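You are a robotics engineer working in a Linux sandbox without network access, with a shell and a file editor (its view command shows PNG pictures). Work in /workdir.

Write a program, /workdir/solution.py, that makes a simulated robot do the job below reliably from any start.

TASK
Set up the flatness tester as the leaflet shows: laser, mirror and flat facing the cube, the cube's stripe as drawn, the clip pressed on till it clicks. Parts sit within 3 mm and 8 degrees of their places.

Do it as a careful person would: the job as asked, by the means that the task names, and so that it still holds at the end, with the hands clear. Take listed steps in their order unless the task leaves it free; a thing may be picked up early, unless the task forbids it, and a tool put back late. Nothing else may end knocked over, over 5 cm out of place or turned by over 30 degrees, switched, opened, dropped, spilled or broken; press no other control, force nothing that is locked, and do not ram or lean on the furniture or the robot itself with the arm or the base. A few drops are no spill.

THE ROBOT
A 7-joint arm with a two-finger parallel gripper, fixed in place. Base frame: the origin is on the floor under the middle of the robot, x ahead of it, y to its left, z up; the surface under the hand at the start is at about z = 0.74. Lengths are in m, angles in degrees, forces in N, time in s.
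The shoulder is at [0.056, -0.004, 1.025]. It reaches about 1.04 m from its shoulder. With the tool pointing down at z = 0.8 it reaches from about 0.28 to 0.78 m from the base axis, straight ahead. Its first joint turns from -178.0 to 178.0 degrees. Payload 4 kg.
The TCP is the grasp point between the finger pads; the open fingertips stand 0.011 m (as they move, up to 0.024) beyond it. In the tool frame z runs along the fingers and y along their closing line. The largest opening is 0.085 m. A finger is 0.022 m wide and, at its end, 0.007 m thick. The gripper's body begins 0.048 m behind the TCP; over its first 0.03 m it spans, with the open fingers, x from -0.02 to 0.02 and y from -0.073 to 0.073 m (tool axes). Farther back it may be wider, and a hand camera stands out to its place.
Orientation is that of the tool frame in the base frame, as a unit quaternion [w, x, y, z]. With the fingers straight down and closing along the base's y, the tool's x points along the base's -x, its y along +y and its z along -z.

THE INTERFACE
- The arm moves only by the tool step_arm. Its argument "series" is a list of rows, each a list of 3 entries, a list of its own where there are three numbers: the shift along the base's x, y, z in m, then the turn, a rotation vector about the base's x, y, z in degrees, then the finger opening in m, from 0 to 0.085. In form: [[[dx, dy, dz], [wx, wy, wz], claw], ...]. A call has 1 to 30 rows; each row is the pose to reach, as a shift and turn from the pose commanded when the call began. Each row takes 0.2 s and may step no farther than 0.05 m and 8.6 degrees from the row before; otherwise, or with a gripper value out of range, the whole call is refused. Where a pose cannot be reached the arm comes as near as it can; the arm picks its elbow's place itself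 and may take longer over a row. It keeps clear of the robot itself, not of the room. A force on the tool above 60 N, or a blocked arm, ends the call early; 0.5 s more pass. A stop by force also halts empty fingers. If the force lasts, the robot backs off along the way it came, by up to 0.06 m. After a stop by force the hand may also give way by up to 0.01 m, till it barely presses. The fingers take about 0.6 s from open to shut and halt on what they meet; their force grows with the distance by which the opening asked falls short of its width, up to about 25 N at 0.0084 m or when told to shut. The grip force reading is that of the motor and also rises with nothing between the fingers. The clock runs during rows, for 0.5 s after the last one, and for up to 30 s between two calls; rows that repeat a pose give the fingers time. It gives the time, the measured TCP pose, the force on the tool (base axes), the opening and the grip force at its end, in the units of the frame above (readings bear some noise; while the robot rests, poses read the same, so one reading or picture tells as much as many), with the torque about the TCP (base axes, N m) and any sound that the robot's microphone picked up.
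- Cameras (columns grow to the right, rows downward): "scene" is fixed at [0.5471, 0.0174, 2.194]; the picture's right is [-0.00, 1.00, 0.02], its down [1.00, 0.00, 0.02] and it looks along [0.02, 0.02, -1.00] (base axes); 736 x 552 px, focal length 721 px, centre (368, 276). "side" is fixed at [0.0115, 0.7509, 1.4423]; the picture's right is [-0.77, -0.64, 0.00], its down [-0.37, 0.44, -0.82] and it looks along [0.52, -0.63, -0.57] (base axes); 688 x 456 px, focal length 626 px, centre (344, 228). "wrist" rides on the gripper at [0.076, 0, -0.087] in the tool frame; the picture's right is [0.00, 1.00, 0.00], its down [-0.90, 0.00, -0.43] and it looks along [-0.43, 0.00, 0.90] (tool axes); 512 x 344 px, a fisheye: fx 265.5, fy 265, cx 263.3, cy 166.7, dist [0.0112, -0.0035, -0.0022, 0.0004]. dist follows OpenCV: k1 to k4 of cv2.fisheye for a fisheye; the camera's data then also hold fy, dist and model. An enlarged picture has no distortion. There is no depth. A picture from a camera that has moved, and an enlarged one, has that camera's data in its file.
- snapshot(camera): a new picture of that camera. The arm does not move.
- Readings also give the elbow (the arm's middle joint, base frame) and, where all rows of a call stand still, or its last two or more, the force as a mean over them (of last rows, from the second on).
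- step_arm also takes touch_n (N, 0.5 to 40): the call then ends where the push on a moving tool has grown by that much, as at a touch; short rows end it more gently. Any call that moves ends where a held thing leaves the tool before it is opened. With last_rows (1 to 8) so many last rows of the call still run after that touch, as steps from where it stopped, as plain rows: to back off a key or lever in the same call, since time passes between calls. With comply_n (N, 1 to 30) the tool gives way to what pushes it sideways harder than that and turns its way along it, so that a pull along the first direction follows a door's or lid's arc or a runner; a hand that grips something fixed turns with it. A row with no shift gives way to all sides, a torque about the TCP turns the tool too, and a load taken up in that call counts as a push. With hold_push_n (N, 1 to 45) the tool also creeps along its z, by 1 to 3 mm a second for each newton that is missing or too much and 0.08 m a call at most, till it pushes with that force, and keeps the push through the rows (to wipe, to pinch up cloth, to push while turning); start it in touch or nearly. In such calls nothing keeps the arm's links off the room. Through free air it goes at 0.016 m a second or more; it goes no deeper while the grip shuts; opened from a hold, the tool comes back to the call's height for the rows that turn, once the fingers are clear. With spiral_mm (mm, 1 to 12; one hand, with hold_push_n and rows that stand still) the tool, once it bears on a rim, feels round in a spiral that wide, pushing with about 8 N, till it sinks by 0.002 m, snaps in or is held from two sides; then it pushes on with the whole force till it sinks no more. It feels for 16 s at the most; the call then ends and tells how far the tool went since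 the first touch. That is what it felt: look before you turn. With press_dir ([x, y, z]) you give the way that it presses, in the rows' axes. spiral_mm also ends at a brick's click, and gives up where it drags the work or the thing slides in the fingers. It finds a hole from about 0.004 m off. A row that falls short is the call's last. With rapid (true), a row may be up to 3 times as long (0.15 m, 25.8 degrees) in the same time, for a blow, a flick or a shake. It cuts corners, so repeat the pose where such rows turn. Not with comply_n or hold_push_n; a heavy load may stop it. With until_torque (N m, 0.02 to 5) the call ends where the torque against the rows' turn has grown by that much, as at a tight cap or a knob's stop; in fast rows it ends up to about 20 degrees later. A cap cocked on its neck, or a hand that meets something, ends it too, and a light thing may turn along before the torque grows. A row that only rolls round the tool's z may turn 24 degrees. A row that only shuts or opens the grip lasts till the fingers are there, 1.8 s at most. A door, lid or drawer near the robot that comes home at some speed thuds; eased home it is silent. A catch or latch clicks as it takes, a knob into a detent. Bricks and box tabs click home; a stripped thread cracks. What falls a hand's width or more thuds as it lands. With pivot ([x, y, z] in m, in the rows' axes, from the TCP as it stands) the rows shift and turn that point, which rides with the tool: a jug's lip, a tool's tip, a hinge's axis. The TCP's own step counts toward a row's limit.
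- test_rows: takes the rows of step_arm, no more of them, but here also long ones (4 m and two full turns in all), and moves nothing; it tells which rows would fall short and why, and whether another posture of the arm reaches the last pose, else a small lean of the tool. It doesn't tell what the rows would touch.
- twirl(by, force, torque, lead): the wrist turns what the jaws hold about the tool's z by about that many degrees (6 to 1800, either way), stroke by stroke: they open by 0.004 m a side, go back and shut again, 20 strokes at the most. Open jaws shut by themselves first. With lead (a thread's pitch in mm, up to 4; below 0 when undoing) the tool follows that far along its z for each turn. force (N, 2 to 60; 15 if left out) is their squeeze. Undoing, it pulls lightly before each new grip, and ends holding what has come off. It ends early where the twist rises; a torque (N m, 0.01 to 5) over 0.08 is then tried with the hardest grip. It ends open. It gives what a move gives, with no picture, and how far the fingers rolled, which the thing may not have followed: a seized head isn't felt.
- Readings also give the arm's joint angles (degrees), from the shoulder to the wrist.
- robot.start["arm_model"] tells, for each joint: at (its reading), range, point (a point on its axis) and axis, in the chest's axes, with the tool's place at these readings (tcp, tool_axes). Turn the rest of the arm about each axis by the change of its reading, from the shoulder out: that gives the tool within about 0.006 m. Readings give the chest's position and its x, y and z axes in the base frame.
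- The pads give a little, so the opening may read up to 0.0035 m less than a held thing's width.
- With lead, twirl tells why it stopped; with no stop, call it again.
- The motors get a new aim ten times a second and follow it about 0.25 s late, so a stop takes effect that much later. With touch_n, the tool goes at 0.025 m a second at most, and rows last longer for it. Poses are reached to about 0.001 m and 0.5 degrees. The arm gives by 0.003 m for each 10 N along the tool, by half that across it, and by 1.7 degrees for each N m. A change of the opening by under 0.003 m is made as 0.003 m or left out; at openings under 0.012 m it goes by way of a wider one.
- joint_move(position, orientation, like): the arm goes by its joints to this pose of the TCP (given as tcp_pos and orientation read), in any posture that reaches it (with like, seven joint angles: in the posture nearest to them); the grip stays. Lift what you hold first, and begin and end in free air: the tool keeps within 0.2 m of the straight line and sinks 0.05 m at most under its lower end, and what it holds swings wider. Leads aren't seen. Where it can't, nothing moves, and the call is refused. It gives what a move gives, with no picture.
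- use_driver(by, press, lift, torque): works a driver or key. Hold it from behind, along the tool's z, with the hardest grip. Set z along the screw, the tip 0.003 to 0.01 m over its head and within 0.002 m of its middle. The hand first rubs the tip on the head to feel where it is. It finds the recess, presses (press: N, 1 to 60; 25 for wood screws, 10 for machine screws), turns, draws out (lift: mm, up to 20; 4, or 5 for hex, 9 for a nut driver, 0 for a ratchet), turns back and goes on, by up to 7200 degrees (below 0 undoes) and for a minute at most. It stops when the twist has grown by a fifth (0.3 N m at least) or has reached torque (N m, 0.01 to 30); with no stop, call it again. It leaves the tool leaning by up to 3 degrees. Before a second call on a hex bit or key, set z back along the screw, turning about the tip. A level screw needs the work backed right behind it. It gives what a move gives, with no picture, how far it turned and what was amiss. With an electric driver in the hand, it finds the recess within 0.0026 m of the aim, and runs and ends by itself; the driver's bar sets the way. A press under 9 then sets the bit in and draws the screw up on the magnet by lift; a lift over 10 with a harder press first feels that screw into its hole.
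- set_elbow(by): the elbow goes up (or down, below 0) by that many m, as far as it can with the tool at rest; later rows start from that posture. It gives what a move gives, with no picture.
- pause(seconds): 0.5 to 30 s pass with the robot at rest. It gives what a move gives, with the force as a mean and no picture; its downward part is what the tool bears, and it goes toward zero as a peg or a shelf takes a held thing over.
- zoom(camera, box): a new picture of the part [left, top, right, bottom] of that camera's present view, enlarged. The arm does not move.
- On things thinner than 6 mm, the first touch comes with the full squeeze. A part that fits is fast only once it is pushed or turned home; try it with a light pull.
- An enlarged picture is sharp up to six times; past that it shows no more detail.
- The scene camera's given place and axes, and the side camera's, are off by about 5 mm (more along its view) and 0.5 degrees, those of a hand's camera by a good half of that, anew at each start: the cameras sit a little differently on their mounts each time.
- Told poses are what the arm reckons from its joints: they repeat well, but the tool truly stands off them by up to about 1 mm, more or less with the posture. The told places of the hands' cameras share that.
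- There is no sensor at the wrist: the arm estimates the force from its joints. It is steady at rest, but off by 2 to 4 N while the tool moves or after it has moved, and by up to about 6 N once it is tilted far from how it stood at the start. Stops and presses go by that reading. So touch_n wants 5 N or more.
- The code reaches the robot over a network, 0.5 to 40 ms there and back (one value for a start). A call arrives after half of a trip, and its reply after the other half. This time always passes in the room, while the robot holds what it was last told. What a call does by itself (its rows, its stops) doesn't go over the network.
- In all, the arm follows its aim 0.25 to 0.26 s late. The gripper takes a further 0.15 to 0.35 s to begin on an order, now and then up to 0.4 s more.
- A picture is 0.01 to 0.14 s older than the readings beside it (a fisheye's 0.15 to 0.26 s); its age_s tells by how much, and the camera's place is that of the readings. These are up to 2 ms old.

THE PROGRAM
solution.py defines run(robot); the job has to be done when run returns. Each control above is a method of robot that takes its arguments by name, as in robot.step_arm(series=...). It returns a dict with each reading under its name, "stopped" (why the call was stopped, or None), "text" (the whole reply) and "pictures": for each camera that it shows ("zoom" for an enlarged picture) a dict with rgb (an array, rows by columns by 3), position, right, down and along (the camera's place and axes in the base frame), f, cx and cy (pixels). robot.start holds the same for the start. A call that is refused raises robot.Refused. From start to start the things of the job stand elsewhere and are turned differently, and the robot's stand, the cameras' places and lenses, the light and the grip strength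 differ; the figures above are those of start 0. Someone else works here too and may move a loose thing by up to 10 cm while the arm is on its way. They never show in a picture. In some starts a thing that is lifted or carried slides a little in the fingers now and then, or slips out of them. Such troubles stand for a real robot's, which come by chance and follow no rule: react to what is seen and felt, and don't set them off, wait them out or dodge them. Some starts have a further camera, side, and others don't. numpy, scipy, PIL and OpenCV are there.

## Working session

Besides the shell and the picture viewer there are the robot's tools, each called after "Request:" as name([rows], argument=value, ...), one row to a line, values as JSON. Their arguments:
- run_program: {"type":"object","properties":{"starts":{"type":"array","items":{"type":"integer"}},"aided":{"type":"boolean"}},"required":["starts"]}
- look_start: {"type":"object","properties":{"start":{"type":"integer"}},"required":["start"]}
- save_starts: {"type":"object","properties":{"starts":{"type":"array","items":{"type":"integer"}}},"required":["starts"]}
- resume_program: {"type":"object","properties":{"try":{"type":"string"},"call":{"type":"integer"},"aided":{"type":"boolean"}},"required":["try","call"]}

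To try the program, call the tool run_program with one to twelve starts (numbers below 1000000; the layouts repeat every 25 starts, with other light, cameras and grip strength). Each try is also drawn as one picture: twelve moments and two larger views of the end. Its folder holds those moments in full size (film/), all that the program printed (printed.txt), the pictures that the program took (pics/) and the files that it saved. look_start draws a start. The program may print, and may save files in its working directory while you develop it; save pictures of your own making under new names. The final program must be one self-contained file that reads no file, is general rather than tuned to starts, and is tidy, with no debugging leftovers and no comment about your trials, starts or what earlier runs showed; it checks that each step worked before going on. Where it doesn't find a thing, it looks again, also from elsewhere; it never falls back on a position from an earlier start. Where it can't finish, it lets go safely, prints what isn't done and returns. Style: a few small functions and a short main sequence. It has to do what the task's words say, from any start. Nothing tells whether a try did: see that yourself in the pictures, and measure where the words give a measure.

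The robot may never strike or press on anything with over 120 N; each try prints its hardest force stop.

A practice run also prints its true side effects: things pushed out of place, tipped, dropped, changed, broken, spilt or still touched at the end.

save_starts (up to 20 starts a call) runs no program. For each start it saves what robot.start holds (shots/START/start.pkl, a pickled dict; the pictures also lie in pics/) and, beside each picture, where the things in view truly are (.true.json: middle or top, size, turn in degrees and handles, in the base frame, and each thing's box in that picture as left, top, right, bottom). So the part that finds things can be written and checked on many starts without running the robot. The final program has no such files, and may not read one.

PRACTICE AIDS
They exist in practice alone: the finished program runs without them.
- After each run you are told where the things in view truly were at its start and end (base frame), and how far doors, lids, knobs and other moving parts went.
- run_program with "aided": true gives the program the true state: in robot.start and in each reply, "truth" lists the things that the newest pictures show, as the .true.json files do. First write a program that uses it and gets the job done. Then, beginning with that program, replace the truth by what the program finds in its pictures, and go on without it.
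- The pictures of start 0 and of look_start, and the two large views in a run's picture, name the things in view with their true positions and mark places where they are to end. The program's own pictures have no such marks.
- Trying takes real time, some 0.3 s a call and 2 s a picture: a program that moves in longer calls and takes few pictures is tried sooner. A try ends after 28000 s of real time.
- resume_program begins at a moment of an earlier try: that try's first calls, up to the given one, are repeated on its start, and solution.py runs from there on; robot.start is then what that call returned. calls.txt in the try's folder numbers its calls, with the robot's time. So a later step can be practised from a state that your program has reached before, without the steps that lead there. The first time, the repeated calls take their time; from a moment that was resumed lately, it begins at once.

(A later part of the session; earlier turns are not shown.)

```bash
cd /workdir; cat src/c_*.py src/d_*.py src/e_*.py
```

```text
# ---------------------------------------------------------------- the hand and the room it needs

SHOULDER = np.array([.06, 0, 1.025])
UPPER_ARM, FOREARM, HAND_LENGTH = .4208, .3143, .3096
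CAMERA = np.array([.076, 0, -.087])
HAND_BODY = [box((-40, 40), (-44, 44), (-190, -76)), box((-45, 45), (-45, 45), (-330, -190)),
             box((60, 92), (-15, 15), (-118, -79)), box((90, 103), (-15, 15), (-118, -88)),
             box((40, 88), (-50, 50), (-170, -118)), box((-61, -37), (-26, 26), (-135, -74))]
FINGERS_DOWN = np.diag([-1., 1, -1, 1])
PUSH = .04                                           # how far one stroke pushes a part
MARGIN = .005                                        # between an open finger and the part


def tool_pose(position, heading, pitch=0., roll=0.):
    return frame(position, (0, 0, heading)) @ frame(turn=(0, pitch, 0)) @ frame(turn=(roll, 0, 0)) @ FINGERS_DOWN


def tool_angles(pose):
    """Heading, pitch and roll of a tool pose."""
    return Rotation.from_matrix((pose @ FINGERS_DOWN)[:3, :3]).as_euler('ZYX', degrees=True)


def bearing(point):
    return np.degrees(np.arctan2(point[1] - SHOULDER[1], point[0] - SHOULDER[0]))


def tip_length(width):
    """How far the fingertips stand beyond the TCP at this opening."""
    return np.sqrt(.0575 ** 2 - (width / 2 - .0057) ** 2) - .033


def finger_boxes(width, opening):
    """The room that the fingers take between two openings, and the palm, in the tool frame (mm)."""
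    inner, outer, tip = 500 * width, 500 * opening, 1000 * tip_length(width)
    finger = [box((-11, 11), (inner, outer + 8), (tip - 12, tip)), box((-11, 11), (inner, outer + 13), (tip - 38, tip - 10)),
              box((-20, 20), (inner, outer + 33), (-78, 1000 * tip_length(opening) - 35))]
    return [b for link in finger for b in mirrored(link, 1)] + [box((-20, 20), (-66, 66), (-95, -48))]


def hand_points(width, opening):
    """Points all over the hand's surface, closest together at the fingertips."""
    points = []
    for corners in finger_boxes(width, opening) + HAND_BODY:
        low, high = corners.min(0), corners.max(0)
        step = 4.5 if high[2] > 0 else 9 if high[2] > -40 else 15
        grid = box(*(np.linspace(a, b, int(np.ceil((b - a) / step)) + 1) for a, b in zip(low, high)))
        points.append(grid[((grid == low) | (grid == high)).any(1)])
    return np.vstack(points) / 1000


def posture(tools):
    """For tool poses, with the elbow up: the wrist's distance from the shoulder, its bend and its roll."""
    x, z = tools[..., :3, 0], tools[..., :3, 2]
    arm = tools[..., :3, 3] - HAND_LENGTH * z - SHOULDER
    reach, ahead = norm(arm, axis=-1), unit(arm)
    slant = np.arccos(np.clip((reach ** 2 + FOREARM ** 2 - UPPER_ARM ** 2) / (2 * reach * FOREARM), -1, 1))[..., None]
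    forearm = np.cos(slant) * ahead - np.sin(slant) * unit(UP - ahead[..., 2:] * ahead)
    bend = np.degrees(np.arccos(np.clip(dot(forearm, z), -1, 1)))
    return reach, bend, np.degrees(np.arctan2(dot(np.cross(x, forearm), z), dot(x, forearm)))


def drawn_in(tool):
    """The tool pose, moved toward the base if the arm can't stretch so far."""
    arm = tool[:3, 3] - HAND_LENGTH * tool[:3, 2] - SHOULDER
    excess = norm(arm[:2]) - np.sqrt(max(.729 ** 2 - arm[2] ** 2, 0))
    return nudged(tool, -unit(arm * (1, 1, 0)) * max(excess, 0))


def in_range(tools):
    reach, bend, roll = posture(tools)
    return np.all((reach < .733) & (bend < 116) & (abs(roll) < 174))


def strain(tools):
    """How awkward tool poses are for the arm; infinite where it can't take them."""
    reach, bend, roll = posture(tools)
    cost = (np.maximum(reach - .70, 0) / .015 + np.maximum(abs(roll) - 140, 0) / 15
            + np.maximum(35 - bend, 0) / 10 + np.maximum(bend - 105, 0) / 5)
    return np.where((reach < .729) & (reach > .27) & (bend > 15) & (bend < 114) & (abs(roll) < 168), cost, np.inf)


def effort(tools):
    """How awkward tool poses are to grip or let go in, and to rise from."""
    usable = (tools[:, 2, 2] < -.53) & (abs(tools[:, 2, 1]) < .6)
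    costs = np.full(len(tools), np.inf)
    costs[usable] = (lean(tools[usable]) / 28) ** 2 + strain(tools[usable]) + strain(raised(tools[usable], .04)) / 2
    return costs


class Ground:
    """A map of how high things stand on the bench."""
    ORIGIN, CELL, SIZE = np.array([.1, -.8]), .002, (550, 850)
    PLACES = ORIGIN + CELL * np.indices(SIZE).transpose(1, 2, 0)

    def __init__(self, heights):
        self.heights, self.widened = heights, {}

    @classmethod
    def cells(cls, points):
        return np.clip(np.rint((points[..., :2] - cls.ORIGIN) / cls.CELL).astype(int), 0, np.array(cls.SIZE) - 1)

    @classmethod
    def disc(cls, radius):
        return cv2.getStructuringElement(cv2.MORPH_ELLIPSE, (2 * round(radius / cls.CELL) + 1,) * 2)

    def overlap(self, points, margin):
        """How far sets of points must rise to be above all that stands within `margin` of them."""
        if margin not in self.widened:
            self.widened[margin] = cv2.dilate(self.heights, self.disc(margin))
        cells = self.cells(points)
        return (self.widened[margin][cells[..., 0], cells[..., 1]] - points[..., 2]).max(-1)

    def openness(self, level):
        """A map of how well a part at this level could be gripped: away from all that is higher, and in easy reach."""
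        room = ndimage.distance_transform_edt(self.heights < level + .005) * self.CELL
        radius = norm(self.PLACES, axis=2)
        return np.minimum(room, .09) - abs(radius - .5) / 5 - np.maximum(radius - .8, 0)


# ---------------------------------------------------------------- grasps

def grasps_across(part, axis):
    """Tool poses, in the part's frame, that close along one of its axes, and a cost for each."""
    shape, closing = part.shape, np.eye(3)[axis]
    width, sides = (shape.high - shape.low)[axis], []
    for face in (shape.low[axis] + .0003, shape.high[axis] - .0003):
        grid = box(*([face] if k == axis else np.arange(shape.low[k] + .0007, shape.high[k], .0015) for k in range(3)))
        sides.append(grid[shape.contains(grid)] - shape.middle)
    tips = box(np.arange(-40, 41, 4), [0], np.arange(-16, 20, 2)) / 1000
    poses, costs = [], []
    for angle in range(0, 360, 5):
        tool = frame(shape.middle, closing * angle) @ np.r_[np.c_[np.roll(np.eye(3), axis - 1, 0), np.zeros(3)], [[0, 0, 0, 1]]]
        faces = [side @ tool[:3, :3] for side in sides]
        under = [(abs(f[:, 0] - tips[:, :1]) < .0105) & (f[:, 2] < tips[:, 2:] - .001) & (f[:, 2] > tips[:, 2:] - .037)
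                 for f in faces]
        area = 2.25 * np.minimum(under[0].sum(1), under[1].sum(1))
        off_centre = abs(under[0] @ faces[0][:, 0]) / np.maximum(under[0].sum(1), 1)
        behind = tips[:, 2] - carry(inv(tool), shape.corners)[:, 2].min()
        for k in np.flatnonzero((area > 15) & (behind < .045)):
            grasp = tool @ frame(tips[k] - UP * tip_length(width))
            poses += [grasp, grasp @ np.diag([-1., -1, 1, 1])]
            costs += [150 / area[k] + off_centre[k] / .015 + abs(tips[k, 0]) / .03 + part.grip_cost[axis]] * 2
    return poses, costs


class Grasps:
    """All the ways to grip a part."""

    def __init__(self, part):
        found = [grasps_across(part, axis) for axis in range(3)]
        self.poses, self.costs = np.array(sum((f[0] for f in found), [])), np.array(sum((f[1] for f in found), []))
        self.axes = np.repeat(range(3), [len(f[0]) for f in found])
        self.widths = part.shape.high - part.shape.low
        self.points = [hand_points(width, min(width + 2 * MARGIN, .085)) for width in self.widths]

    def room_cost(self, k, pose, ground):
        return crowding(ground, carry(pose @ self.poses[k], self.points[self.axes[k]]))

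    def best(self, poses, ground, tool, beat=np.inf, among=True):
        """The cheapest grasp that suits these poses of the part, coming from this tool pose: its cost and index."""
        turning = .3 * (1 - self.poses[:, :3, 0] @ (inv(poses[0]) @ tool)[:3, 0])
        costs, best = self.costs + turning + sum(effort(pose @ self.poses) for pose in poses), (beat, None)
        costs = np.where(among, costs, np.inf)
        for k in np.argsort(costs):
            cost = costs[k]
            if cost >= best[0]:
                break
            for pose in poses:
                cost += self.room_cost(k, pose, ground) if cost < best[0] else 0
            best = min(best, (cost, k), key=lambda choice: choice[0])
        return best

    def shun(self, k):
        """Makes a grasp that failed, and those much like it, dearer."""
        self.costs += 1.5 * (dot(self.poses[:, :3, :3], self.poses[k, :3, :3]).sum(1) > 2.9)


def crowding(ground, points):
    """How tight the room is for the hand; infinite where it would touch something."""
    if ground.overlap(points, .002) > -.002:
        return np.inf
    return .7 * (ground.overlap(points, .006) > -.004) + .5 * (ground.overlap(points[points[:, 2] > TABLE + .05], .016) > -.012)



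def plan_push(part, ground, bare):
    """How the shut fingertips can push a part to where there is more room: the tool's first and last pose.
    `bare` is the ground without the part."""
    body, hand, centre = carry(part.pose, part.shape.points), hand_points(0, 0), part.centre() * (1, 1, 0)
    level, best = body[:, 2].min(), (np.inf, None)
    openness = bare.openness(level)
    leans = np.array([tool_pose((0, 0, 0), heading, pitch) @ frame(-UP * tip_length(0)) @ spin(twist)
                      for heading in range(0, 360, 15) for pitch in (0, 15, 30, 37, 44, 51) for twist in range(0, 360, 30)])
    leans[:, 2, 3] += level + .005 - carry(leans, hand[hand[:, 2] > .015])[..., 2].min(1)
    for way, standoff in itertools.product(ring((0, 0, 0), 1, n=16), (.016, .028, .04)):
        gain = openness[tuple(Ground.cells(centre + way * PUSH))] - openness[tuple(Ground.cells(centre))]
        if gain < .002 or bare.overlap(body + way * np.linspace(.01, PUSH, 4)[:, None, None], 0).max() > .003:
            continue
        starts = frame(centre + way * (((body - centre) @ way).min() - standoff)) @ leans
        ends = frame(way * (standoff + PUSH - .01)) @ starts
        costs = effort(starts) + effort(ends) - 200 * gain
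        for k in np.flatnonzero(costs < best[0]):
            first, last = carry(starts[k], hand), carry(ends[k], hand)
            cost = costs[k] + crowding(ground, first) + max(crowding(bare, last), crowding(bare, (first + last) / 2))
            best = min(best, (cost, (starts[k], ends[k])), key=lambda choice: choice[0])
    return best[1]

# ---------------------------------------------------------------- the arm

class Arm:
    """The robot's moves and pictures, in terms of poses."""

    def __init__(self, robot):
        self.robot, self.opening, self.clicked = robot, .085, False
        self.read(robot.start)
        self.lens = robot.start['pictures']['wrist']
        self.mount = inv(self.pose) @ camera_pose(self.lens)

    def read(self, reply):
        self.reply = reply
        self.clicked |= bool(re.search('heard.*(snap|click)', reply['text']))
        w, x, y, z = reply['orientation']
        self.pose = self.aim = frame(reply['tcp_pos'], Rotation.from_quat([x, y, z, w]).as_rotvec(degrees=True))
        return reply

    def follow(self, poses, **options):
        """One call through these poses; gives why it was stopped, if it was."""
        rows = [[*(v.tolist() for v in gap(self.aim, pose)), self.opening] for pose in poses]
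        stopped = self.read(self.robot.step_arm(series=rows, **options))['stopped']
        shift, turn = gap(self.pose, poses[-1])
        if not stopped and norm(self.reply['force']) > 8:
            self.aim = poses[-1]
        elif not stopped and norm(shift) < .003 and norm(turn) < 1.5:
            self.aim = nudged(self.pose, .7 * shift, .7 * turn)     # the arm rests a little off its aim
        return stopped

    def slide(self, goal, step=.02, **options):
        """A short straight move."""
        shift, turn = gap(self.aim, goal)
        n = int(min(max(norm(shift) / step, norm(turn) / 6) + 1, 29))
        return self.follow([nudged(self.aim, shift * k / n, turn * k / n) for k in range(1, n + 1)] + [goal], **options)

    def grip(self, opening):
        self.opening = float(np.clip(opening, 0, .085))
        self.follow([self.aim] * 2)
        return self.reply['grip_width']

    def leg(self, start, goal, roll):
        """Rows from one pose to another that turn the way the wrist, now at `roll`, can go."""
        a, b = tool_angles(start), tool_angles(goal)
        expected = posture(goal)[2] - roll + bearing(goal[:3, 3]) - bearing(start[:3, 3])
        turn = np.r_[expected + wrap(b[0] - a[0] - expected), b[1:] - a[1:]]
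        shift = goal[:3, 3] - start[:3, 3]
        n = int(max(norm(shift) / .042, norm(turn) / 7.5)) + 1
        return [tool_pose(start[:3, 3] + shift * k / n, *(a + turn * k / n)) for k in range(1, n + 1)]

    def route(self, goal, ground, points, radius, upright, lowest):
        """Up, across at the `lowest` height or above, and down, turning no farther out than `radius`, if so asked
        with the fingers straight down. Gives a cost and the rows."""
        def midway(pose):
            out = (pose[:3, 3] - SHOULDER) * (1, 1, 0)
            pose = tool_pose(pose[:3, 3], tool_angles(pose)[0]) if upright else pose
            return nudged(pose, -unit(out) * max(norm(out) - radius, 0))

        def rows(height):
            across = [drawn_in(raised(pose, height - pose[2, 3])) for pose in (self.pose, midway(self.pose), midway(goal), goal)]
            stops = [self.pose, *across, goal]
            rolls = [self.reply['joint angles'][6]] * 3 + [posture(stop)[2] for stop in stops[3:]]
            legs = [self.leg(a, b, roll) for a, b, roll in zip(stops, stops[1:], rolls) if norm(a - b) > 1e-4]
            return sum(legs, []) or [goal]

        level = np.array(rows(TABLE))
        swept = carry(level, points)
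        rise = np.maximum(ground.overlap(swept, .016), TABLE + .035 - swept[..., 2].min(1))
        height = max(max(level[:, 2, 3] + rise) + .012, lowest)
        path = rows(height)
        reach, bend, _ = posture(np.array(path))
        out_of_range = 2 * (reach.max() > .732) + 2 * (bend.max() > 116)
        straight = max(50 - bend.min(), 0) / 100 + max(20 - bend.min(), 0) / 20           # a straight wrist may flip
        return height + .002 * len(path) + out_of_range + straight, path

    def travel(self, goal, ground, points):
        """Goes to a pose, keeping these points of the hand and its load clear of the ground."""
        low, high = sorted((self.pose[2, 3], goal[2, 3]))
        ways = itertools.product((1, .64, .56, .48), (False, True), (low, high) if high > low + .05 else [low])
        path = min((self.route(goal, ground, points, *way) for way in ways), key=lambda route: route[0])[1]
        while path:
            leg, path = path[:29], path[29:]
            stopped = self.follow(leg + leg[-1:] * (not path))
            shift, turn = gap(self.pose, leg[-1])
            if stopped or norm(shift) > .004 or norm(turn) > 2.5:
                raise Trouble(stopped or 'the arm fell short')

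    def twisted(self, limit=45):
        joints = self.reply['joint angles']
        return abs(joints[2]) > limit or joints[5] < 0

    def untwist(self, goals):
        """Goes by the joints to one of these poses in free air, in the posture that the planning takes for granted."""
        for goal in goals:
            x, y, z, w = Rotation.from_matrix(goal[:3, :3]).as_quat()
            like = [float(bearing(goal[:3, 3])), 10, 0, 90, 0, 50, float(posture(goal)[2])]
            with suppress(self.robot.Refused):
                self.read(self.robot.joint_move(position=goal[:3, 3].tolist(), orientation=[w, x, y, z], like=like))
            if not self.twisted():
                return

    def fingers(self):
        width = self.reply['grip_width']
        return Shape(finger_boxes(width + .002, width), step=50), self.pose

    def view(self, picture):
        return View(picture, self.pose @ self.mount, [self.fingers()])

    def snapshot(self):
        return self.view(self.robot.snapshot(camera='wrist')['pictures']['wrist'])

    def zoom(self, points):
        """An enlarged picture of the hand camera that takes in these points."""
        pixels = View(self.lens, self.pose @ self.mount).project(points)
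        size = np.array(self.lens['rgb'].shape[1::-1])
        half = np.clip(np.ptp(pixels, axis=0).max() / 2 + 3, 43, 150)
        middle = np.clip((pixels.min(0) + pixels.max(0)) / 2, half, size - half)
        return self.view(self.robot.zoom(camera='wrist', box=np.r_[middle - half, middle + half].tolist())['pictures']['zoom'])



# ---------------------------------------------------------------- the bench

class Bench:
    """What is known of the things on the bench."""

    def __init__(self):
        self.board, self.block = Part('board', BOARD), Part('slotted block', BLOCK, sides=(UP,))
        self.parts = leaflet_steps(self.board)
        self.clutter = np.full(Ground.SIZE, TABLE + .07, np.float32)

    def things(self, *but):
        return [(p.shape, p.pose) for p in (self.board, self.block, *self.parts) if p.pose is not None and p not in but]

    def heights(self, *but):
        solids = [carry(pose, solid) for shape, pose in self.things(*but) for solid in shape.solids]
        if self.board.pose is not None:
            solids += [carry(self.board.pose, ring(pin + UP * 24, 3, n=6) / 1000) for pin in PINS]
        heights = np.full(Ground.SIZE, TABLE, np.float32)
        for solid in sorted(solids, key=lambda solid: solid[:, 2].max()):
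            cv2.fillConvexPoly(heights, cv2.convexHull(Ground.cells(solid)[:, ::-1].astype(np.int32)), max(solid[:, 2].max(), TABLE))
        return heights

    def ground(self, *but):
        return Ground(np.maximum(self.heights(*but), self.clutter))

    def map_clutter(self, edges):
        """Takes the edges that the known things don't account for, filled in, as the rest of what stands here."""
        known = self.heights()
        beside = cv2.dilate(known, Ground.disc(.014))
        for operation, radius in ((cv2.MORPH_CLOSE, .035), (cv2.MORPH_OPEN, .004)):
            own = (beside > TABLE + .001) & (edges < beside + .025)
            in_midair = (known > TABLE + .001) & (edges > known + .06)
            edges = cv2.morphologyEx(np.where(own | in_midair, np.float32(TABLE), edges), operation, Ground.disc(radius))
        self.clutter = edges

    def floor(self, point):
        """The height of the table, the board or the block under a point."""
        low = np.array([[*point[:2], TABLE + .008]])
        return max([TABLE + thing.shape.high[2] for thing in (self.board, self.block)
                    if thing.pose is not None and thing.shape.contains(carry(inv(thing.pose), low))[0]], default=TABLE)

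    def vacant(self, part, pose):
        """Whether a part could lie so without being sunk in the table or in something else."""
        points = carry(pose, part.shape.inside)
        taken = [shape.contains(carry(inv(at), points)) for shape, at in self.things(part)]
        return np.any([points[:, 2] < TABLE, *taken], 0).mean() < .33

    def free_spots(self, part, near):
        """Poses on an open piece of the table, in easy reach, where a part can be gripped afresh."""
        merit = self.ground(part).openness(TABLE) - norm(Ground.PLACES - near[:2], axis=2) / 30
        merit[(Ground.PLACES[..., 0] < .36) | (abs(Ground.PLACES[..., 1]) > .5)] = -1
        x, y = Ground.PLACES[np.unravel_index(merit.argmax(), merit.shape)]
        return [part.shape.resting(up, yaw, (x, y, TABLE)) for up in part.sides for yaw in range(0, 360, 20)]

    def shift(self, part, pose):
        """Gives a part a new pose; what is fitted to it goes along."""
        for rider in self.parts:
            if rider.fitted and rider.host is part:
                self.shift(rider, pose @ inv(part.pose) @ rider.pose)
        part.pose = pose


def station(radius, azimuth, pitch):
    """A tool pose from which the camera looks down on the bench."""
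    pose = tool_pose((0, 0, 0), 180 + azimuth, pitch)
    return nudged(pose, carry(spin(azimuth), np.array([radius, 0, TABLE + .4])) - carry(pose, CAMERA))


STATIONS = [station(radius, azimuth, pitch) for radius, pitch, azimuths in (
    (.44, 20, (35, 5, -25)), (.56, 25, (-35, -10, 15, 42)), (.66, 35, (52, 25, 0, -22, -42)),
    (.77, 40, (-42, -24, -6, 12, 30, 48))) for azimuth in azimuths]
HOME = station(.58, 0, 15)


def viewpoint(point, distance, like, ground, hand):
    """A tool pose, turned much like the given one, that has the point in clear sight beyond the fingers."""
    aims = np.array([tool_pose(point, heading, pitch) for heading in range(0, 360, 10) for pitch in range(-40, 61, 10)])
    backs = np.array([0, .015, .03, .06, .12, .2])
    tools = np.vstack([aims @ frame((-.012, 0, -distance - back)) for back in backs])
    sights = unit(point - carry(tools, CAMERA[None])[:, 0])
    slant = np.degrees(np.arccos(-sights[:, 2]))
    turn = np.degrees(Rotation.from_matrix(tools[:, :3, :3] @ like[:3, :3].T).magnitude())
    blocked = ground.overlap(point - sights[:, None] * np.linspace(.06, .2, 8)[:, None], .016) > 0
    costs = (strain(tools) + turn / 30 + (np.maximum(abs(slant - 30) - 10, 0) / 12) ** 2 + 5 * blocked
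             + np.repeat(backs, len(aims)) / .04)
    for k in np.argsort(costs)[:np.isfinite(costs).sum()]:
        if ground.overlap(carry(tools[k], hand), .016) < -.015:
            return tools[k]
    raise Trouble('a place is out of sight')


def camera_error(sightings):
    """From (camera pose, board pose) pairs: the turn and shift of the camera that make them agree, and the board's pose."""
    first = sightings[0][1]

    def unpack(x):
        return frame(x[:3] / 1000, x[3:6]), spin(x[6], x[7], x[8], TABLE + x[9] / 1000)

    def misfit(x):
        fix, board = unpack(x)
        off = [carry(camera @ fix @ inv(camera) @ seen, BOARD.corners) - carry(board, BOARD.corners) for camera, seen in sightings]
        return np.r_[1000 * np.ravel(off), x[:3] / 4, x[3:6], 4 * x[9]]

    start = np.r_[np.zeros(6), np.degrees(np.arctan2(first[1, 0], first[0, 0])), first[:2, 3], 0]
    return unpack(least_squares(misfit, start, loss='soft_l1').x)
```

```bash
cd /workdir; cat src/f_*.py
```

```text
# ---------------------------------------------------------------- the survey

SEARCH_ORDER = (BLOCK, FACED_PLATE, CLEAR_PLATE, SEAT, LASER, CRADLE, CUBE, CLIP, HOLDER)    # hardest to mistake first


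class Overhead:
    """A view's sharp edges as if seen straight down from its eye, to be laid on the map at any height."""
    PIXEL, SIZE = .0015, 760

    def __init__(self, view):
        self.eye, n = view.eye, self.SIZE
        level = View({'rgb': None, 'f': (self.eye[2] - TABLE) / self.PIXEL, 'cx': n / 2, 'cy': n / 2},
                     frame(self.eye, unit(np.array([1., 1, 0])) * 180))
        source = view.project(self.eye + level.rays(np.dstack(np.mgrid[:n, :n][::-1]))).astype(np.float32)
        free = np.pad(np.ones(np.array(view.rgb.shape[:2]) - 2, np.uint8), 1)
        for shape, at in view.blinds:
            for solid in shape.solids:
                cv2.fillConvexPoly(free, cv2.convexHull(view.project(carry(at, solid)).astype(np.int32)), 0)
        valid = cv2.remap(cv2.erode(free, np.ones((7, 7))), source, None, cv2.INTER_NEAREST).astype(np.float32)
        slopes = np.dstack(gradients(cv2.remap(view.rgb, source, None, cv2.INTER_LINEAR)))
        sharp = np.maximum(norm(slopes, axis=2) - .9 * norm(cv2.GaussianBlur(slopes, (0, 0), 2.5), axis=2), 0)
        edges = cv2.GaussianBlur(unit(slopes) * (valid * sharp / np.hypot(sharp, .08))[..., None], (0, 0), .6)
        self.layer = np.dstack([edges, dot(edges, edges), valid])

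    def placing(self, z):
        """The affine map from the map's cells to the layer's pixels, for things at this height."""
        pixel = self.PIXEL * (self.eye[2] - z) / (self.eye[2] - TABLE)
        return np.c_[np.eye(2) * Ground.CELL / pixel, ((Ground.ORIGIN - self.eye[:2]) / pixel + self.SIZE / 2 - .5)[::-1]]


def edge_points(views):
    """Points on the edges of things: where the views agree best when laid over each other at a height."""
    overheads, points = [Overhead(view) for view in views], []
    for z in TABLE + np.arange(-.003, .28, .003):
        total = np.zeros(Ground.SIZE + (8,), np.float32)
        for overhead in overheads:
            total += cv2.warpAffine(overhead.layer, overhead.placing(z), Ground.SIZE[::-1], flags=cv2.INTER_LINEAR | cv2.WARP_INVERSE_MAP)
        count = total[..., 7]
        shared = np.einsum('ijk,ijk->ij', total[..., :6], total[..., :6]) - total[..., 6]
        score = cv2.GaussianBlur(shared / (count * (count - 1) + 2), (0, 0), .7) * (count > 2.5)
        cells = np.argwhere(score > .2)
        points.append(np.c_[Ground.ORIGIN + cells * Ground.CELL, np.full(len(cells), z), score[tuple(cells.T)]])
    points = np.vstack(points)
    wins, seen = np.zeros((2, len(points)))
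    for overhead in overheads:
        pixels = (points[:, :2] - overhead.eye[:2]) * (overhead.eye[2] - TABLE) / (overhead.eye[2] - points[:, 2:3])
        pixels = tuple(np.clip(pixels / Overhead.PIXEL + Overhead.SIZE / 2, 0, Overhead.SIZE - 1).astype(int).T)
        best = np.zeros((Overhead.SIZE,) * 2, np.float32)
        np.maximum.at(best, pixels, points[:, 3])
        valid = overhead.layer[pixels][:, 7]
        wins, seen = wins + valid * (points[:, 3] > .88 * cv2.dilate(best, np.ones((3, 3)))[pixels]), seen + valid
    return points[wins >= .42 * seen, :3]


def edge_heights(views):
    """A map of how high the edges of things lie, without stray specks."""
    points = edge_points(views)
    voxels = (*Ground.cells(points).T, np.rint((points[:, 2] - TABLE) / .003).astype(int) + 1)
    filled = np.zeros(Ground.SIZE + (voxels[2].max() + 1,), bool)
    filled[voxels] = True
    line = ndimage.label(filled, np.ones((3, 3, 3)))[0][voxels]
    points, heights = points[np.bincount(line)[line] >= 16], np.full(Ground.SIZE, TABLE, np.float32)
    np.maximum.at(heights, tuple(Ground.cells(points).T), points[:, 2])
    return heights


def best_views(views, point, radius):
    """The views that show the surroundings of a point, the sharpest and fullest first."""
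    around, rated = point + ring((0, 0, 0), radius, n=12), []
    for view in views:
        shown = view.shows(view.project(around))
        for shape, at in view.blinds:
            shown &= ~shape.hides(carry(inv(at), around), carry(inv(at), view.eye))
        rated += [(norm(point - view.eye) / shown.mean() ** 2, view)] if shown.mean() > .5 else []
    return [view for _, view in sorted(rated, key=lambda r: r[0])]


def support(views, part, pose, others):
    """How well the best few views agree with a part's lying about so, and the pose fitted to them."""
    shape = part.shape
    best = best_views(views, carry(pose, shape.middle), shape.radius)[:4]
    if not best:
        return 0., pose
    pose = fit(best[0], shape, pose, LYING, others, shape.radius / 12)
    score = sum(agreement(view, shape, fit(view, shape, pose, LYING / 20, others, 0), others) for view in best) / (len(best) + .3)
    coloured = part.colour in [colour(best[0], shape, pose @ spin(turn), others) for turn in (0, 180)]
    return score + .25 * coloured, pose


def ranked(views, part, poses, others):
    return [pose for _, pose in sorted((support(views, part, pose, others) for pose in poses), key=lambda found: -found[0])]


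def hunt(views, shape, rests, places, span, possible=lambda pose: True):
    """Tries resting poses within `span` of each place; gives the best matches, two at a spot at the most."""
    matches, distinct = [], []
    for place in places:
        for view in best_views(views, place + UP * shape.middle[2], shape.radius + span / 2)[:1]:
            found = search(view, shape, [frame(place) @ rest for rest in rests], span)
            matches += [match for match in found[:8] if possible(match[1])]
    for _, pose in sorted(matches, key=lambda match: -match[0])[:400]:
        if sum(norm(carry(pose, shape.middle) - carry(p, shape.middle)) < .02 for p in distinct) < 2:
            distinct.append(pose)
    return distinct


class Finder:
    """Looks for lost parts in a set of views, all over the bench or only round a point."""

    def __init__(self, views, bench, near=None):
        self.views, self.bench, self.matches = views, bench, {}
        if near is None:
            self.grid = box(np.arange(.3, .95, .07), np.arange(-.52, .7, .07), [0])
        else:
            self.grid = near * (1, 1, 0) + box(*[np.arange(-.105, .11, .07)] * 2, [0])

    def lying(self, part, up, lift):
        """Matches for the part with this axis up, `lift` above what is under it."""
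        shape, floor, key = part.shape, self.bench.floor, (part.shape, tuple(up), lift)

        def borne(pose):
            return abs(carry(pose, shape.corners)[:, 2].min() - lift - floor(carry(pose, shape.middle))) < .006

        if key not in self.matches:
            cell = box((-.035, .035), (-.035, .035), [0])
            places = [point + UP * (z + lift) for point in self.grid for z in {floor(corner) for corner in point + cell}]
            rests = [shape.resting(up, yaw) for yaw in range(0, 180 if abs(up[2]) > .99 and 180 in part.turns else 360, 10)]
            self.matches[key] = hunt(self.views, shape, rests, places, .05, borne)
        return self.matches[key]

    def slotted(self, part):
        """The poses in which a plate may stand in the block, the likeliest first."""
        block = self.bench.block.pose
        if block is None or part.shape not in (FACED_PLATE, CLEAR_PLATE):
            return []
        slots = [block @ frame(slot) for slot in SLOTS if best_views(self.views, carry(block, slot), .03)]
        return ranked(self.views, part, [slot for slot in slots if self.bench.vacant(part, slot)], self.bench.things(part))

    def leads(self, part, sides, lift=0.):
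        """Poses in which the part may lie with one of these axes up, the likeliest first."""
        ground, found = self.bench.ground(part), []
        for poses in (self.lying(part, up, lift) for up in sides):
            in_the_open = (pose for pose in poses if ground.overlap(carry(pose, part.shape.middle)[None], 0) < .065)
            found += itertools.islice((pose for pose in in_the_open if self.bench.vacant(part, pose)), 16)
        return ranked(self.views, part, found, self.bench.things(part))[:4]
```

```bash
cd /workdir; cat src/g_*.py
```

```text
# ---------------------------------------------------------------- finding things

class Scout:
    """Finds and measures the things on the bench with the hand camera."""

    def __init__(self, robot):
        self.arm, self.bench = Arm(robot), Bench()
        self.held, self.in_hand, self.edges, self.surveys = None, None, None, 0

    def hand(self):
        width = self.arm.reply['grip_width']
        return hand_points(*sorted((width, self.arm.opening or width)))

    def travel(self, goal):
        load = [carry(self.in_hand, self.held.shape.points[::3])] if self.held else []
        self.arm.travel(goal, self.bench.ground(), np.vstack([self.hand(), *load]))

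    def straighten(self):
        """Brings the arm back to its usual posture, well above the bench."""
        with suppress(Trouble):
            self.travel(HOME)
        self.arm.untwist([HOME, *STATIONS[3:7]])

    def go(self, goal):
        self.travel(goal)
        if self.arm.twisted(limit=100):
            self.straighten()
            self.travel(goal)

    def face(self, point, distance, like=None):
        like = tool_pose(point, tool_angles(self.arm.pose)[0]) if like is None else like
        self.go(viewpoint(point, distance, like, self.bench.ground(), self.hand()))

    def frame_up(self, shape, pose, margin):
        corners = carry(pose, shape.corners)
        return self.arm.zoom(np.vstack([corners + step for step in box(*[(-margin, margin)] * 3)]))

    def look(self, part, like=None, distance=.075, margin=.006):
        self.face(part.centre(), distance, like)
        return self.frame_up(part.shape, part.pose, margin)

    def look_around(self, point):
        views, point = [], np.r_[point[:2], TABLE + .02]
        for heading in (120, 180, 240):
            self.face(point, .17, tool_pose(point, bearing(point) + heading))
            views.append(self.arm.zoom(point + ring((0, 0, 0), .16)))
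        return Finder(views, self.bench, point)

    def locate(self, part, view, turns=range(-8, 9, 4), span=.008):
        """Measures a part that lies about where it is thought to; tells whether it is there."""
        shape, others = part.shape, self.bench.things(part)
        guesses = [nudged(part.pose, turn=UP * turn, about=shape.middle) for turn in turns]
        pose = measure(view, shape, guesses, span, LYING, others)
        if agreement(view, shape, pose, others) > .68:
            leaning = fit(view, shape, pose, LOOSE, others, .0015)
        else:
            leaning = measure_leaning(view, shape, pose, span, others)
        better = evidence(view, shape, leaning, others) > 1.15 * max(evidence(view, shape, pose, others), 0) + CLEARLY
        if better and (shape is not BLOCK or lean(leaning) < 2):
            pose = leaning
        there = believed(agreement(view, shape, pose, others), pose, part.pose, shape.middle) and self.bench.vacant(part, pose)
        if there:
            part.pose = pose
        return there

    def identify(self, part):
        """Looks from several sides: tells whether this part lies at its pose, and settles which way round."""
        shape, others, twins = part.shape, self.bench.things(part), part.shape.twins()
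        natural, across = bearing(part.centre()) + 135, np.degrees(np.arctan2(part.pose[1, 1], part.pose[0, 1]))
        heading = natural + wrap(4 * (across + 45 - natural)) / 4
        tally, best = 10. * (np.arange(len(twins)) == 0), 0
        if part.up is not None:
            tally += 300 * (part.pose @ twins)[:, 2, :3] @ part.up
        for n, turn in enumerate((0, 90, 180, -90)):
            view = self.look(part, tool_pose((0, 0, 0), heading + turn), margin=.012)
            there = self.locate(part, view) if n else self.locate(part, view, range(0, 360, 6), .014)
            if not there or not (n or self.match_colour(part, view)):
                return False
            rivals = part.pose @ inv(twins[best]) @ twins
            tally += [evidence(view, shape, fit(view, shape, rival, LYING / 10, others, 0), others) for rival in rivals]
            best = tally.argmax()
            part.pose, part.unsure = rivals[best], (tally > tally[best] - CLEARLY).sum() > 1
            if n and not part.unsure:
                break
        return True

    def match_colour(self, part, view):
        """Tells whether the part has the colour it should, and turns its pose so that the colour is at its +x end."""
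        for way in (part.pose, part.pose @ spin(180)):
            if part.colour in (None, colour(view, part.shape, way, self.bench.things(part))):
                part.pose = way
                return True
        return False

    def leads(self, part, overview):
        """Poses in which a lost part may lie, the likeliest first; looks for more only when asked for them."""
        sides = part.sides if part.up is None else [part.up]
        spotted = (overview.slotted(part) or overview.leads(part, sides)) if overview else []
        yield from spotted[:1]
        if spotted or part.last_seen is not None:
            point = carry(spotted[0], part.shape.middle) if part.last_seen is None else part.last_seen
            nearby = self.look_around(point)
            yield from nearby.slotted(part)
            yield from nearby.leads(part, sides)[:2]
            yield from spotted[1:]
            part.up = None
            if part.host and part.host.pose is not None and norm((part.goals()[0][:3, 3] - point)[:2]) < .06:
                yield raised(part.goals()[0], part.depth / 3)
            yield from nearby.leads(part, part.sides)
            yield from nearby.leads(part, part.sides, .025)
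        if overview:
            yield from overview.leads(part, part.sides)

    def find(self, part, overview):
        for pose in self.leads(part, overview):
            found = False
            try:
                part.pose = pose
                found = self.identify(part)
            finally:
                part.pose = part.pose if found else None
            if found:
                return
        raise Trouble(f'the {part.name} was not found')

    def sight_board(self, guesses, span, like=None, distance=.2):
        """Looks at the whole board; gives the camera's pose and the board's, or None if it isn't there."""
        board = self.bench.board
        view, others = self.look(board, like, distance), self.bench.things(board)
        pose = measure(view, BOARD, guesses, span, 2 * LOOSE, others)
        return (view.pose, pose) if agreement(view, BOARD, pose, others) > .68 else None

    def board_is_there(self):
        pose = self.bench.board.pose
        sighting = None if pose is None else self.sight_board([pose], .015)
        return sighting is not None and norm(carry(sighting[1], BOARD.corners) - carry(pose, BOARD.corners), axis=1).max() < .007

    def find_board(self, views):
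        """Finds the board, and from several looks at it, how the camera really sits on the hand."""
        board, sightings = self.bench.board, []
        found = hunt(views, BOARD, [spin(yaw) for yaw in range(0, 360, 5)], box((.45, .7), (-.25, 0, .25), [TABLE]), .14)
        self.bench.shift(board, ranked(views, board, found[:6], ())[0])
        for heading, pitch, distance in ((90, 20, .24), (90, 0, .12), (180, 30, .2), (180, 0, .12), (270, 0, .12), (270, 20, .24)):
            guesses = [board.pose @ spin(turn + way) for turn in (-1.5, 0, 1.5) for way in (0, 180)]
            like = tool_pose((0, 0, 0), bearing(board.centre()) + heading, pitch)
            sighting = self.sight_board(guesses, .012 if sightings else .035, like, distance)
            if sighting:
                sightings.append(sighting)
                self.bench.shift(board, levelled(sighting[1], BOARD.middle))
        if len(sightings) < 4:
            raise Trouble('the board was not found')
        fix, pose = camera_error(sightings)
        self.bench.shift(board, pose)
        self.arm.mount = self.arm.mount @ fix
        return [View(view.picture, view.pose @ fix, view.blinds) for view in views]

    def survey(self, board_known):
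        """Takes pictures of the whole bench, each time from slightly other places."""
        views, aside = [], spin((0, 5, -5)[self.surveys % 3])
        self.surveys += 1
        for pose in STATIONS:
            self.go(aside @ pose)
            views.append(self.arm.snapshot())
        views = views if board_known else self.find_board(views)
        self.edges = edge_heights(views)
        self.bench.map_clutter(self.edges)
        return Finder(views, self.bench)

    def take_stock(self, near):
        """Checks the things near a point, or without one those on the whole bench, and finds those that are lost."""
        bench, board_known = self.bench, self.board_is_there()
        overview = None if board_known and near is not None else self.survey(board_known)
        things = sorted((bench.block, *bench.parts), key=lambda part: SEARCH_ORDER.index(part.shape))
        for part in things:
            if part.pose is not None and (overview or norm((part.centre() - near)[:2]) < .11):
                if not self.locate(part, self.look(part)):
                    part.lose()
        for part in things:
            if part.pose is None:
                self.find(part, overview)
                if overview:
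                    bench.map_clutter(self.edges)
        for part in bench.parts:
            part.check_place()


# ---------------------------------------------------------------- the job

HOVER = .028                                         # above the rim, where a part is lined up with its place
FIRM = 40                                            # the hardest push on the clip, in newtons


class Job(Scout):
    """Moves the parts to their places."""

    def __init__(self, robot):
        super().__init__(robot)
        self.grasp_sets, self.taken_from = {}, None

    def grasps(self, part):
        if part.shape not in self.grasp_sets:
            self.grasp_sets[part.shape] = Grasps(part)
        return self.grasp_sets[part.shape]

    def plan(self, part):
        """The grasp to use, if any, the pose to take the part to, and whether that is its place or only a free spot."""
        grasps, ground = self.grasps(part), self.bench.ground(part)

        def direct(start, beat):
            choice = (beat, None, None)
            for goal in part.goals():
                cost, k = grasps.best([start, goal], ground, self.arm.pose, choice[0])
                choice = choice if k is None else (cost, k, goal)
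            return choice

        best = (*direct(part.pose, np.inf), True)
        if best[0] > 8:
            for spot in self.bench.free_spots(part, part.centre()):
                rest = direct(spot, 14)[0] + 6 - 3 * spot[2, 2]
                cost, k = grasps.best([part.pose, spot], ground, self.arm.pose, best[0] - rest)
                best = best if k is None else (cost + rest, k, spot, False)
        return best[1:]

    def push(self, part):
        """Pushes a part that can't be gripped where it lies into the open."""
        arm, stroke = self.arm, plan_push(part, self.bench.ground(), self.bench.ground(part))
        if stroke is None:
            raise Trouble(f'there is no room to grip the {part.name}')
        start, end = stroke
        arm.grip(0)
        self.go(raised(start, .04))
        if not arm.slide(start, step=.005, touch_n=8):
            arm.slide(end, step=.005, touch_n=10)
            way = unit(gap(start, end)[0])
            part.pose = nudged(part.pose, way * PUSH)
            arm.slide(nudged(arm.pose, -way * .01))
        arm.slide(raised(arm.pose, .06), step=.015)
        arm.opening = .085
        part.lose()
        self.find(part, None)

    def take_hold(self, part, k):
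        """Shuts the fingers on a part, which sets it level if it sits in its place; gives its pose in the hand."""
        def gripped():
            return levelled(part.pose, part.shape.middle) if part.fitted else part.pose

        arm, grasps = self.arm, self.grasps(part)
        width, tool = grasps.widths[grasps.axes[k]], gripped() @ grasps.poses[k]
        opening = arm.opening = min(width + 2 * MARGIN, .085)
        lowest = carry(tool, grasps.points[grasps.axes[k]])[:, 2].min()
        self.go(raised(tool, carry(part.pose, part.shape.corners)[:, 2].max() + .008 - lowest))
        if not self.locate(part, self.frame_up(part.shape, part.pose, .006)):
            raise Trouble(f'the {part.name} is not where it was')
        pose = gripped()
        tool = pose @ grasps.poses[k]
        arm.slide(raised(tool, arm.pose[2, 3] - tool[2, 3]))
        if arm.slide(tool, step=.005, touch_n=10):
            grasps.shun(k)
            raise Trouble(f'the fingers met something at the {part.name}')
        in_hand = inv(arm.pose) @ pose
        if not -.0045 < arm.grip(0) - width < .002:
            arm.grip(opening)
            grasps.shun(k)
            raise Trouble(f'the fingers missed the {part.name}')
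        part.pose = pose
        return in_hand

    def let_go(self):
        self.arm.grip(self.arm.reply['grip_width'] + 2 * MARGIN + .001)
        self.arm.slide(raised(self.arm.aim, .024), step=.013)

    def pick(self, part, k):
        self.in_hand = self.take_hold(part, k)
        self.held, self.taken_from = part, part.pose
        part.lose()
        if self.arm.slide(raised(self.arm.aim, .02), step=.011):
            raise Trouble(f'the {part.name} did not come up')

    def tool_for(self, pose):
        """The tool pose that brings what is held to this pose."""
        tool = pose @ inv(self.in_hand)
        if not in_range(tool) or self.bench.ground().overlap(carry(tool, self.hand()), 0) > .001:
            raise Trouble(f'the {self.held.name} has slid too far in the fingers')
        return tool

    def measure_held(self, view):
        """Measures how the part sits in the fingers; tells whether that worked."""
        shape, view = self.held.shape, View(view.picture, inv(self.arm.pose) @ view.pose, [(view.blinds[0][0], np.eye(4))])
        sight = unit(carry(self.in_hand, shape.middle) - view.eye)

        def best(turns, slack):
            guesses = [nudged(self.in_hand, sight * depth, Y * turn, shape.middle)
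                       for turn in turns for depth in np.arange(-.003, .016, .003)]
            return measure(view, shape, guesses, (.002, .014), slack, normal=sight)

        slid, turned = best([0], SLIDING), best(range(-45, 46, 5), SWIVELLING)
        pose = turned if evidence(view, shape, turned) > evidence(view, shape, slid) + CLEARLY else slid
        seen = believed(agreement(view, shape, pose), pose, self.in_hand, shape.middle)
        if seen:
            self.in_hand = pose
        return seen

    def line_up(self, goal):
        """Holds the part over its place, measures both, and gives the place anew."""
        part, host = self.held, self.held.host
        on_host = inv(host.pose) @ goal
        self.go(raised(goal, part.depth + HOVER) @ inv(self.in_hand))
        around = carry(goal, box((-.03, .03), (-.03, .03), [0]))
        view = self.arm.zoom(np.vstack([carry(self.arm.pose @ self.in_hand, 1.2 * part.shape.corners), around]))
        if not self.measure_held(view):
            raise Trouble(f'the {part.name} is not in the hand as it was')
        others = [*self.bench.things(host), (part.shape, self.arm.pose @ self.in_hand)]
        if host.shape is BOARD:
            slack = np.r_[.003, .003, .0005, .03, .03, .3]
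            pose = measure(view, BOARD_CLOSE, [host.pose], .006, slack, others, focus=(goal[:3, 3], .045))
            score = agreement(view, BOARD_CLOSE, pose, others) * (evidence(view, BOARD, pose, others) > -8)
        else:
            pose = measure(view, host.shape, [host.pose], .006, LYING / 3, others)
            score = agreement(view, host.shape, pose, others)
        if not believed(score, pose, host.pose, on_host[:3, 3]):
            raise Trouble(f'the {host.name} is not where it was')
        self.bench.shift(host, levelled(pose, about=on_host[:3, 3]))
        return host.pose @ on_host

    def insert(self, goal):
        """Lowers the part into its place. If it meets the rim, aims nearer or farther, where the camera is least sure."""
        arm, part = self.arm, self.held
        for nearer in (0, .0012, -.0012, .0024, -.0024):
            goal = self.line_up(goal)
            tool = self.tool_for(nudged(goal, nearer * np.cross(UP, arm.pose[:3, 1])))
            if arm.slide(raised(tool, part.depth + .004)):
                raise Trouble(f'the {part.name} did not get to its place')
            if 'left the tool' in (arm.slide(raised(tool, -.0015), step=.002, touch_n=8) or ''):
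                raise Trouble(f'the {part.name} slipped out')
            if arm.pose[2, 3] - tool[2, 3] < max(.003, part.depth / 4):
                return self.release(goal)
            arm.slide(raised(arm.pose, part.depth), step=.008)
        raise Trouble(f'the {part.name} will not go in')

    def set_down(self, spot):
        self.go(raised(spot, .025) @ inv(self.in_hand))
        self.measure_held(self.frame_up(self.held.shape, self.arm.pose @ self.in_hand, .01))
        self.lower(spot, self.tool_for(spot))

    def lower(self, spot, tool):
        self.go(raised(tool, .02))
        self.arm.slide(raised(tool, -.002), step=.003, touch_n=8)
        self.release(spot)

    def put_down(self):
        """Lays what is held on a free spot, in whichever way suits the grip."""
        spots, ground = np.array(self.bench.free_spots(self.held, self.arm.pose[:3, 3])), self.bench.ground()
        self.measure_held(self.frame_up(self.held.shape, self.arm.pose @ self.in_hand, .01))
        tools = spots @ inv(self.in_hand)
        costs = effort(tools) + [crowding(ground, points) for points in carry(tools, self.hand())]
        costs += 3 - 3 * spots[:, 2, 2] + .3 * (1 - tools[:, :3, 0] @ self.arm.pose[:3, 0])
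        hanging = tool_pose(spots[0][:3, 3], 180) @ self.in_hand
        anyhow = raised(hanging, TABLE - carry(hanging, self.held.shape.corners)[:, 2].min())
        spot = spots[costs.argmin()] if np.isfinite(costs.min()) else anyhow
        self.lower(spot, spot @ inv(self.in_hand))

    def release(self, pose):
        part, self.held = self.held, None
        part.pose = self.taken_from
        self.bench.shift(part, pose)
        self.let_go()

    def inspect(self, part):
        """Sees that a part still sits in its place; gives the picture."""
        view = self.look(part)
        if not (self.locate(part, view) and part.check_place()):
            part.fitted = False
            raise Trouble(f'the {part.name} has left its place')
        return view

    def install(self, part):
        """Takes a part to its place, by way of a free spot if need be, and sees that it sits there."""
        for _ in range(6):
            k, target, final = self.plan(part)
            if k is None:
                self.push(part)
                continue
            self.pick(part, k)
            (self.insert if final else self.set_down)(target)
            part.up = None
            if not (self.identify(part) if part.unsure else self.locate(part, self.look(part))):
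                raise Trouble(f'the {part.name} did not stay where it was put')
            if part.check_place(tilt=5):
                return
        raise Trouble(f'the {part.name} is not in its place')

    def level(self, laser):
        """The laser can roll in its cradle. A squeeze sets it level; left leaning slightly on a wall, it stays so."""
        grasps = self.grasps(laser)
        deep = (grasps.axes == 1) & (carry(grasps.poses, UP[None] * tip_length(.024))[:, 0, 2] < .005)
        for side in (1, -1, 1, -1, 0):
            view, flat = self.inspect(laser), levelled(laser.pose, LASER.middle)
            rolled = [nudged(flat, turn=flat[:3, 0] * roll, about=LASER.middle) for roll in range(-32, 33, 4)]
            laser.pose = measure(view, LASER, rolled, .004, LOOSE / 2, self.bench.things(laser))
            k = grasps.best([flat], self.bench.ground(laser), self.arm.pose, among=deep)[1]
            if lean(laser.pose) < 4 or k is None or not side:
                return
            in_hand = self.take_hold(laser, k)
            self.arm.slide(laser.pose @ frame(Y * side * .0007, X * side * -1.5) @ inv(in_hand))
            self.let_go()

    def press(self, clip):
        """Pushes the clip down with the shut fingertips till it clicks."""
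        arm, ground = self.arm, self.bench.ground()
        arm.grip(0)
        top = carry(clip.pose, UP * clip.shape.high[2])
        tools = np.array([tool_pose(top, heading, pitch) @ frame((.01 * np.sign(pitch), 0, -tip_length(0)))
                          for heading in range(0, 360, 15) for pitch in range(-40, 41, 10)])
        room = [crowding(ground, points) for points in carry(raised(tools, .006), self.hand())]
        costs = 2 * effort(tools) + room + .3 * (1 - tools[:, :3, 0] @ arm.pose[:3, 0])
        if np.isinf(costs.min()):
            raise Trouble('there is no room to press the clip')
        tool = tools[costs.argmin()]
        self.go(raised(tool, .012))
        arm.slide(raised(tool, -.003), step=.002, touch_n=6)
        for _ in range(14):
            if arm.clicked or norm(arm.reply['force']) > FIRM or arm.pose[2, 3] < tool[2, 3] - .008:
                break
            arm.slide(raised(arm.aim, -.003))
        arm.slide(raised(tool, .03), step=.01)
        arm.grip(.085)
        self.inspect(clip)
        if not arm.clicked:
            raise Trouble('the clip has not clicked home')

    def assemble(self):
        """Does the steps that are still to do, then looks each part over once more."""
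        for part in self.bench.parts:
            locked_in = self.arm.clicked and part.shape in (LASER, CLIP)
            if not part.fitted and not locked_in:
                self.install(part)
            if part.shape is CLIP and not self.arm.clicked:
                self.press(part)
        self.level(next(part for part in self.bench.parts if part.shape is LASER))
        for part in self.bench.parts:
            self.inspect(part)
        if not self.board_is_there():
            raise Trouble('the board is not where it was')

    def free_hand(self):
        """Gets the hand empty, open and clear, with the arm in its usual posture."""
        arm = self.arm
        for _ in range(2):
            arm.slide(raised(arm.pose, max(TABLE + .14 - arm.pose[2, 3], 0)), step=.015)
            if self.held and arm.grip(0) < .003:
                self.held.last_seen, self.held.up, self.held = arm.pose[:3, 3], None, None
        if arm.twisted():
            self.straighten()
        if self.held:
            self.put_down()
        arm.opening = .085

    def undone(self):
        parts = [f'{part.name} in its place' for part in self.bench.parts if not part.fitted]
        return parts + ['clip clicked'] * (not self.arm.clicked)


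def run(robot):
    job, trouble_at, failures = Job(robot), None, 0
    for _ in range(24):
        to_do, stocked = len(job.undone()), False
        try:
            job.free_hand()
            job.take_stock(trouble_at)
            stocked = True
            job.assemble()
            break
        except (Trouble, robot.Refused) as trouble:
            print(f'Looking again: {trouble}')
            failures = 1 if len(job.undone()) < to_do else failures + 1
            trouble_at = job.arm.pose[:3, 3] if stocked and failures % 3 else None
    try:
        job.free_hand()
        job.go(HOME)
    except (Trouble, robot.Refused) as trouble:
        print(f'Could not draw back: {trouble}')
    print('Not done: ' + ', '.join(job.undone()) if job.undone() else 'The flatness tester is set up.')
```

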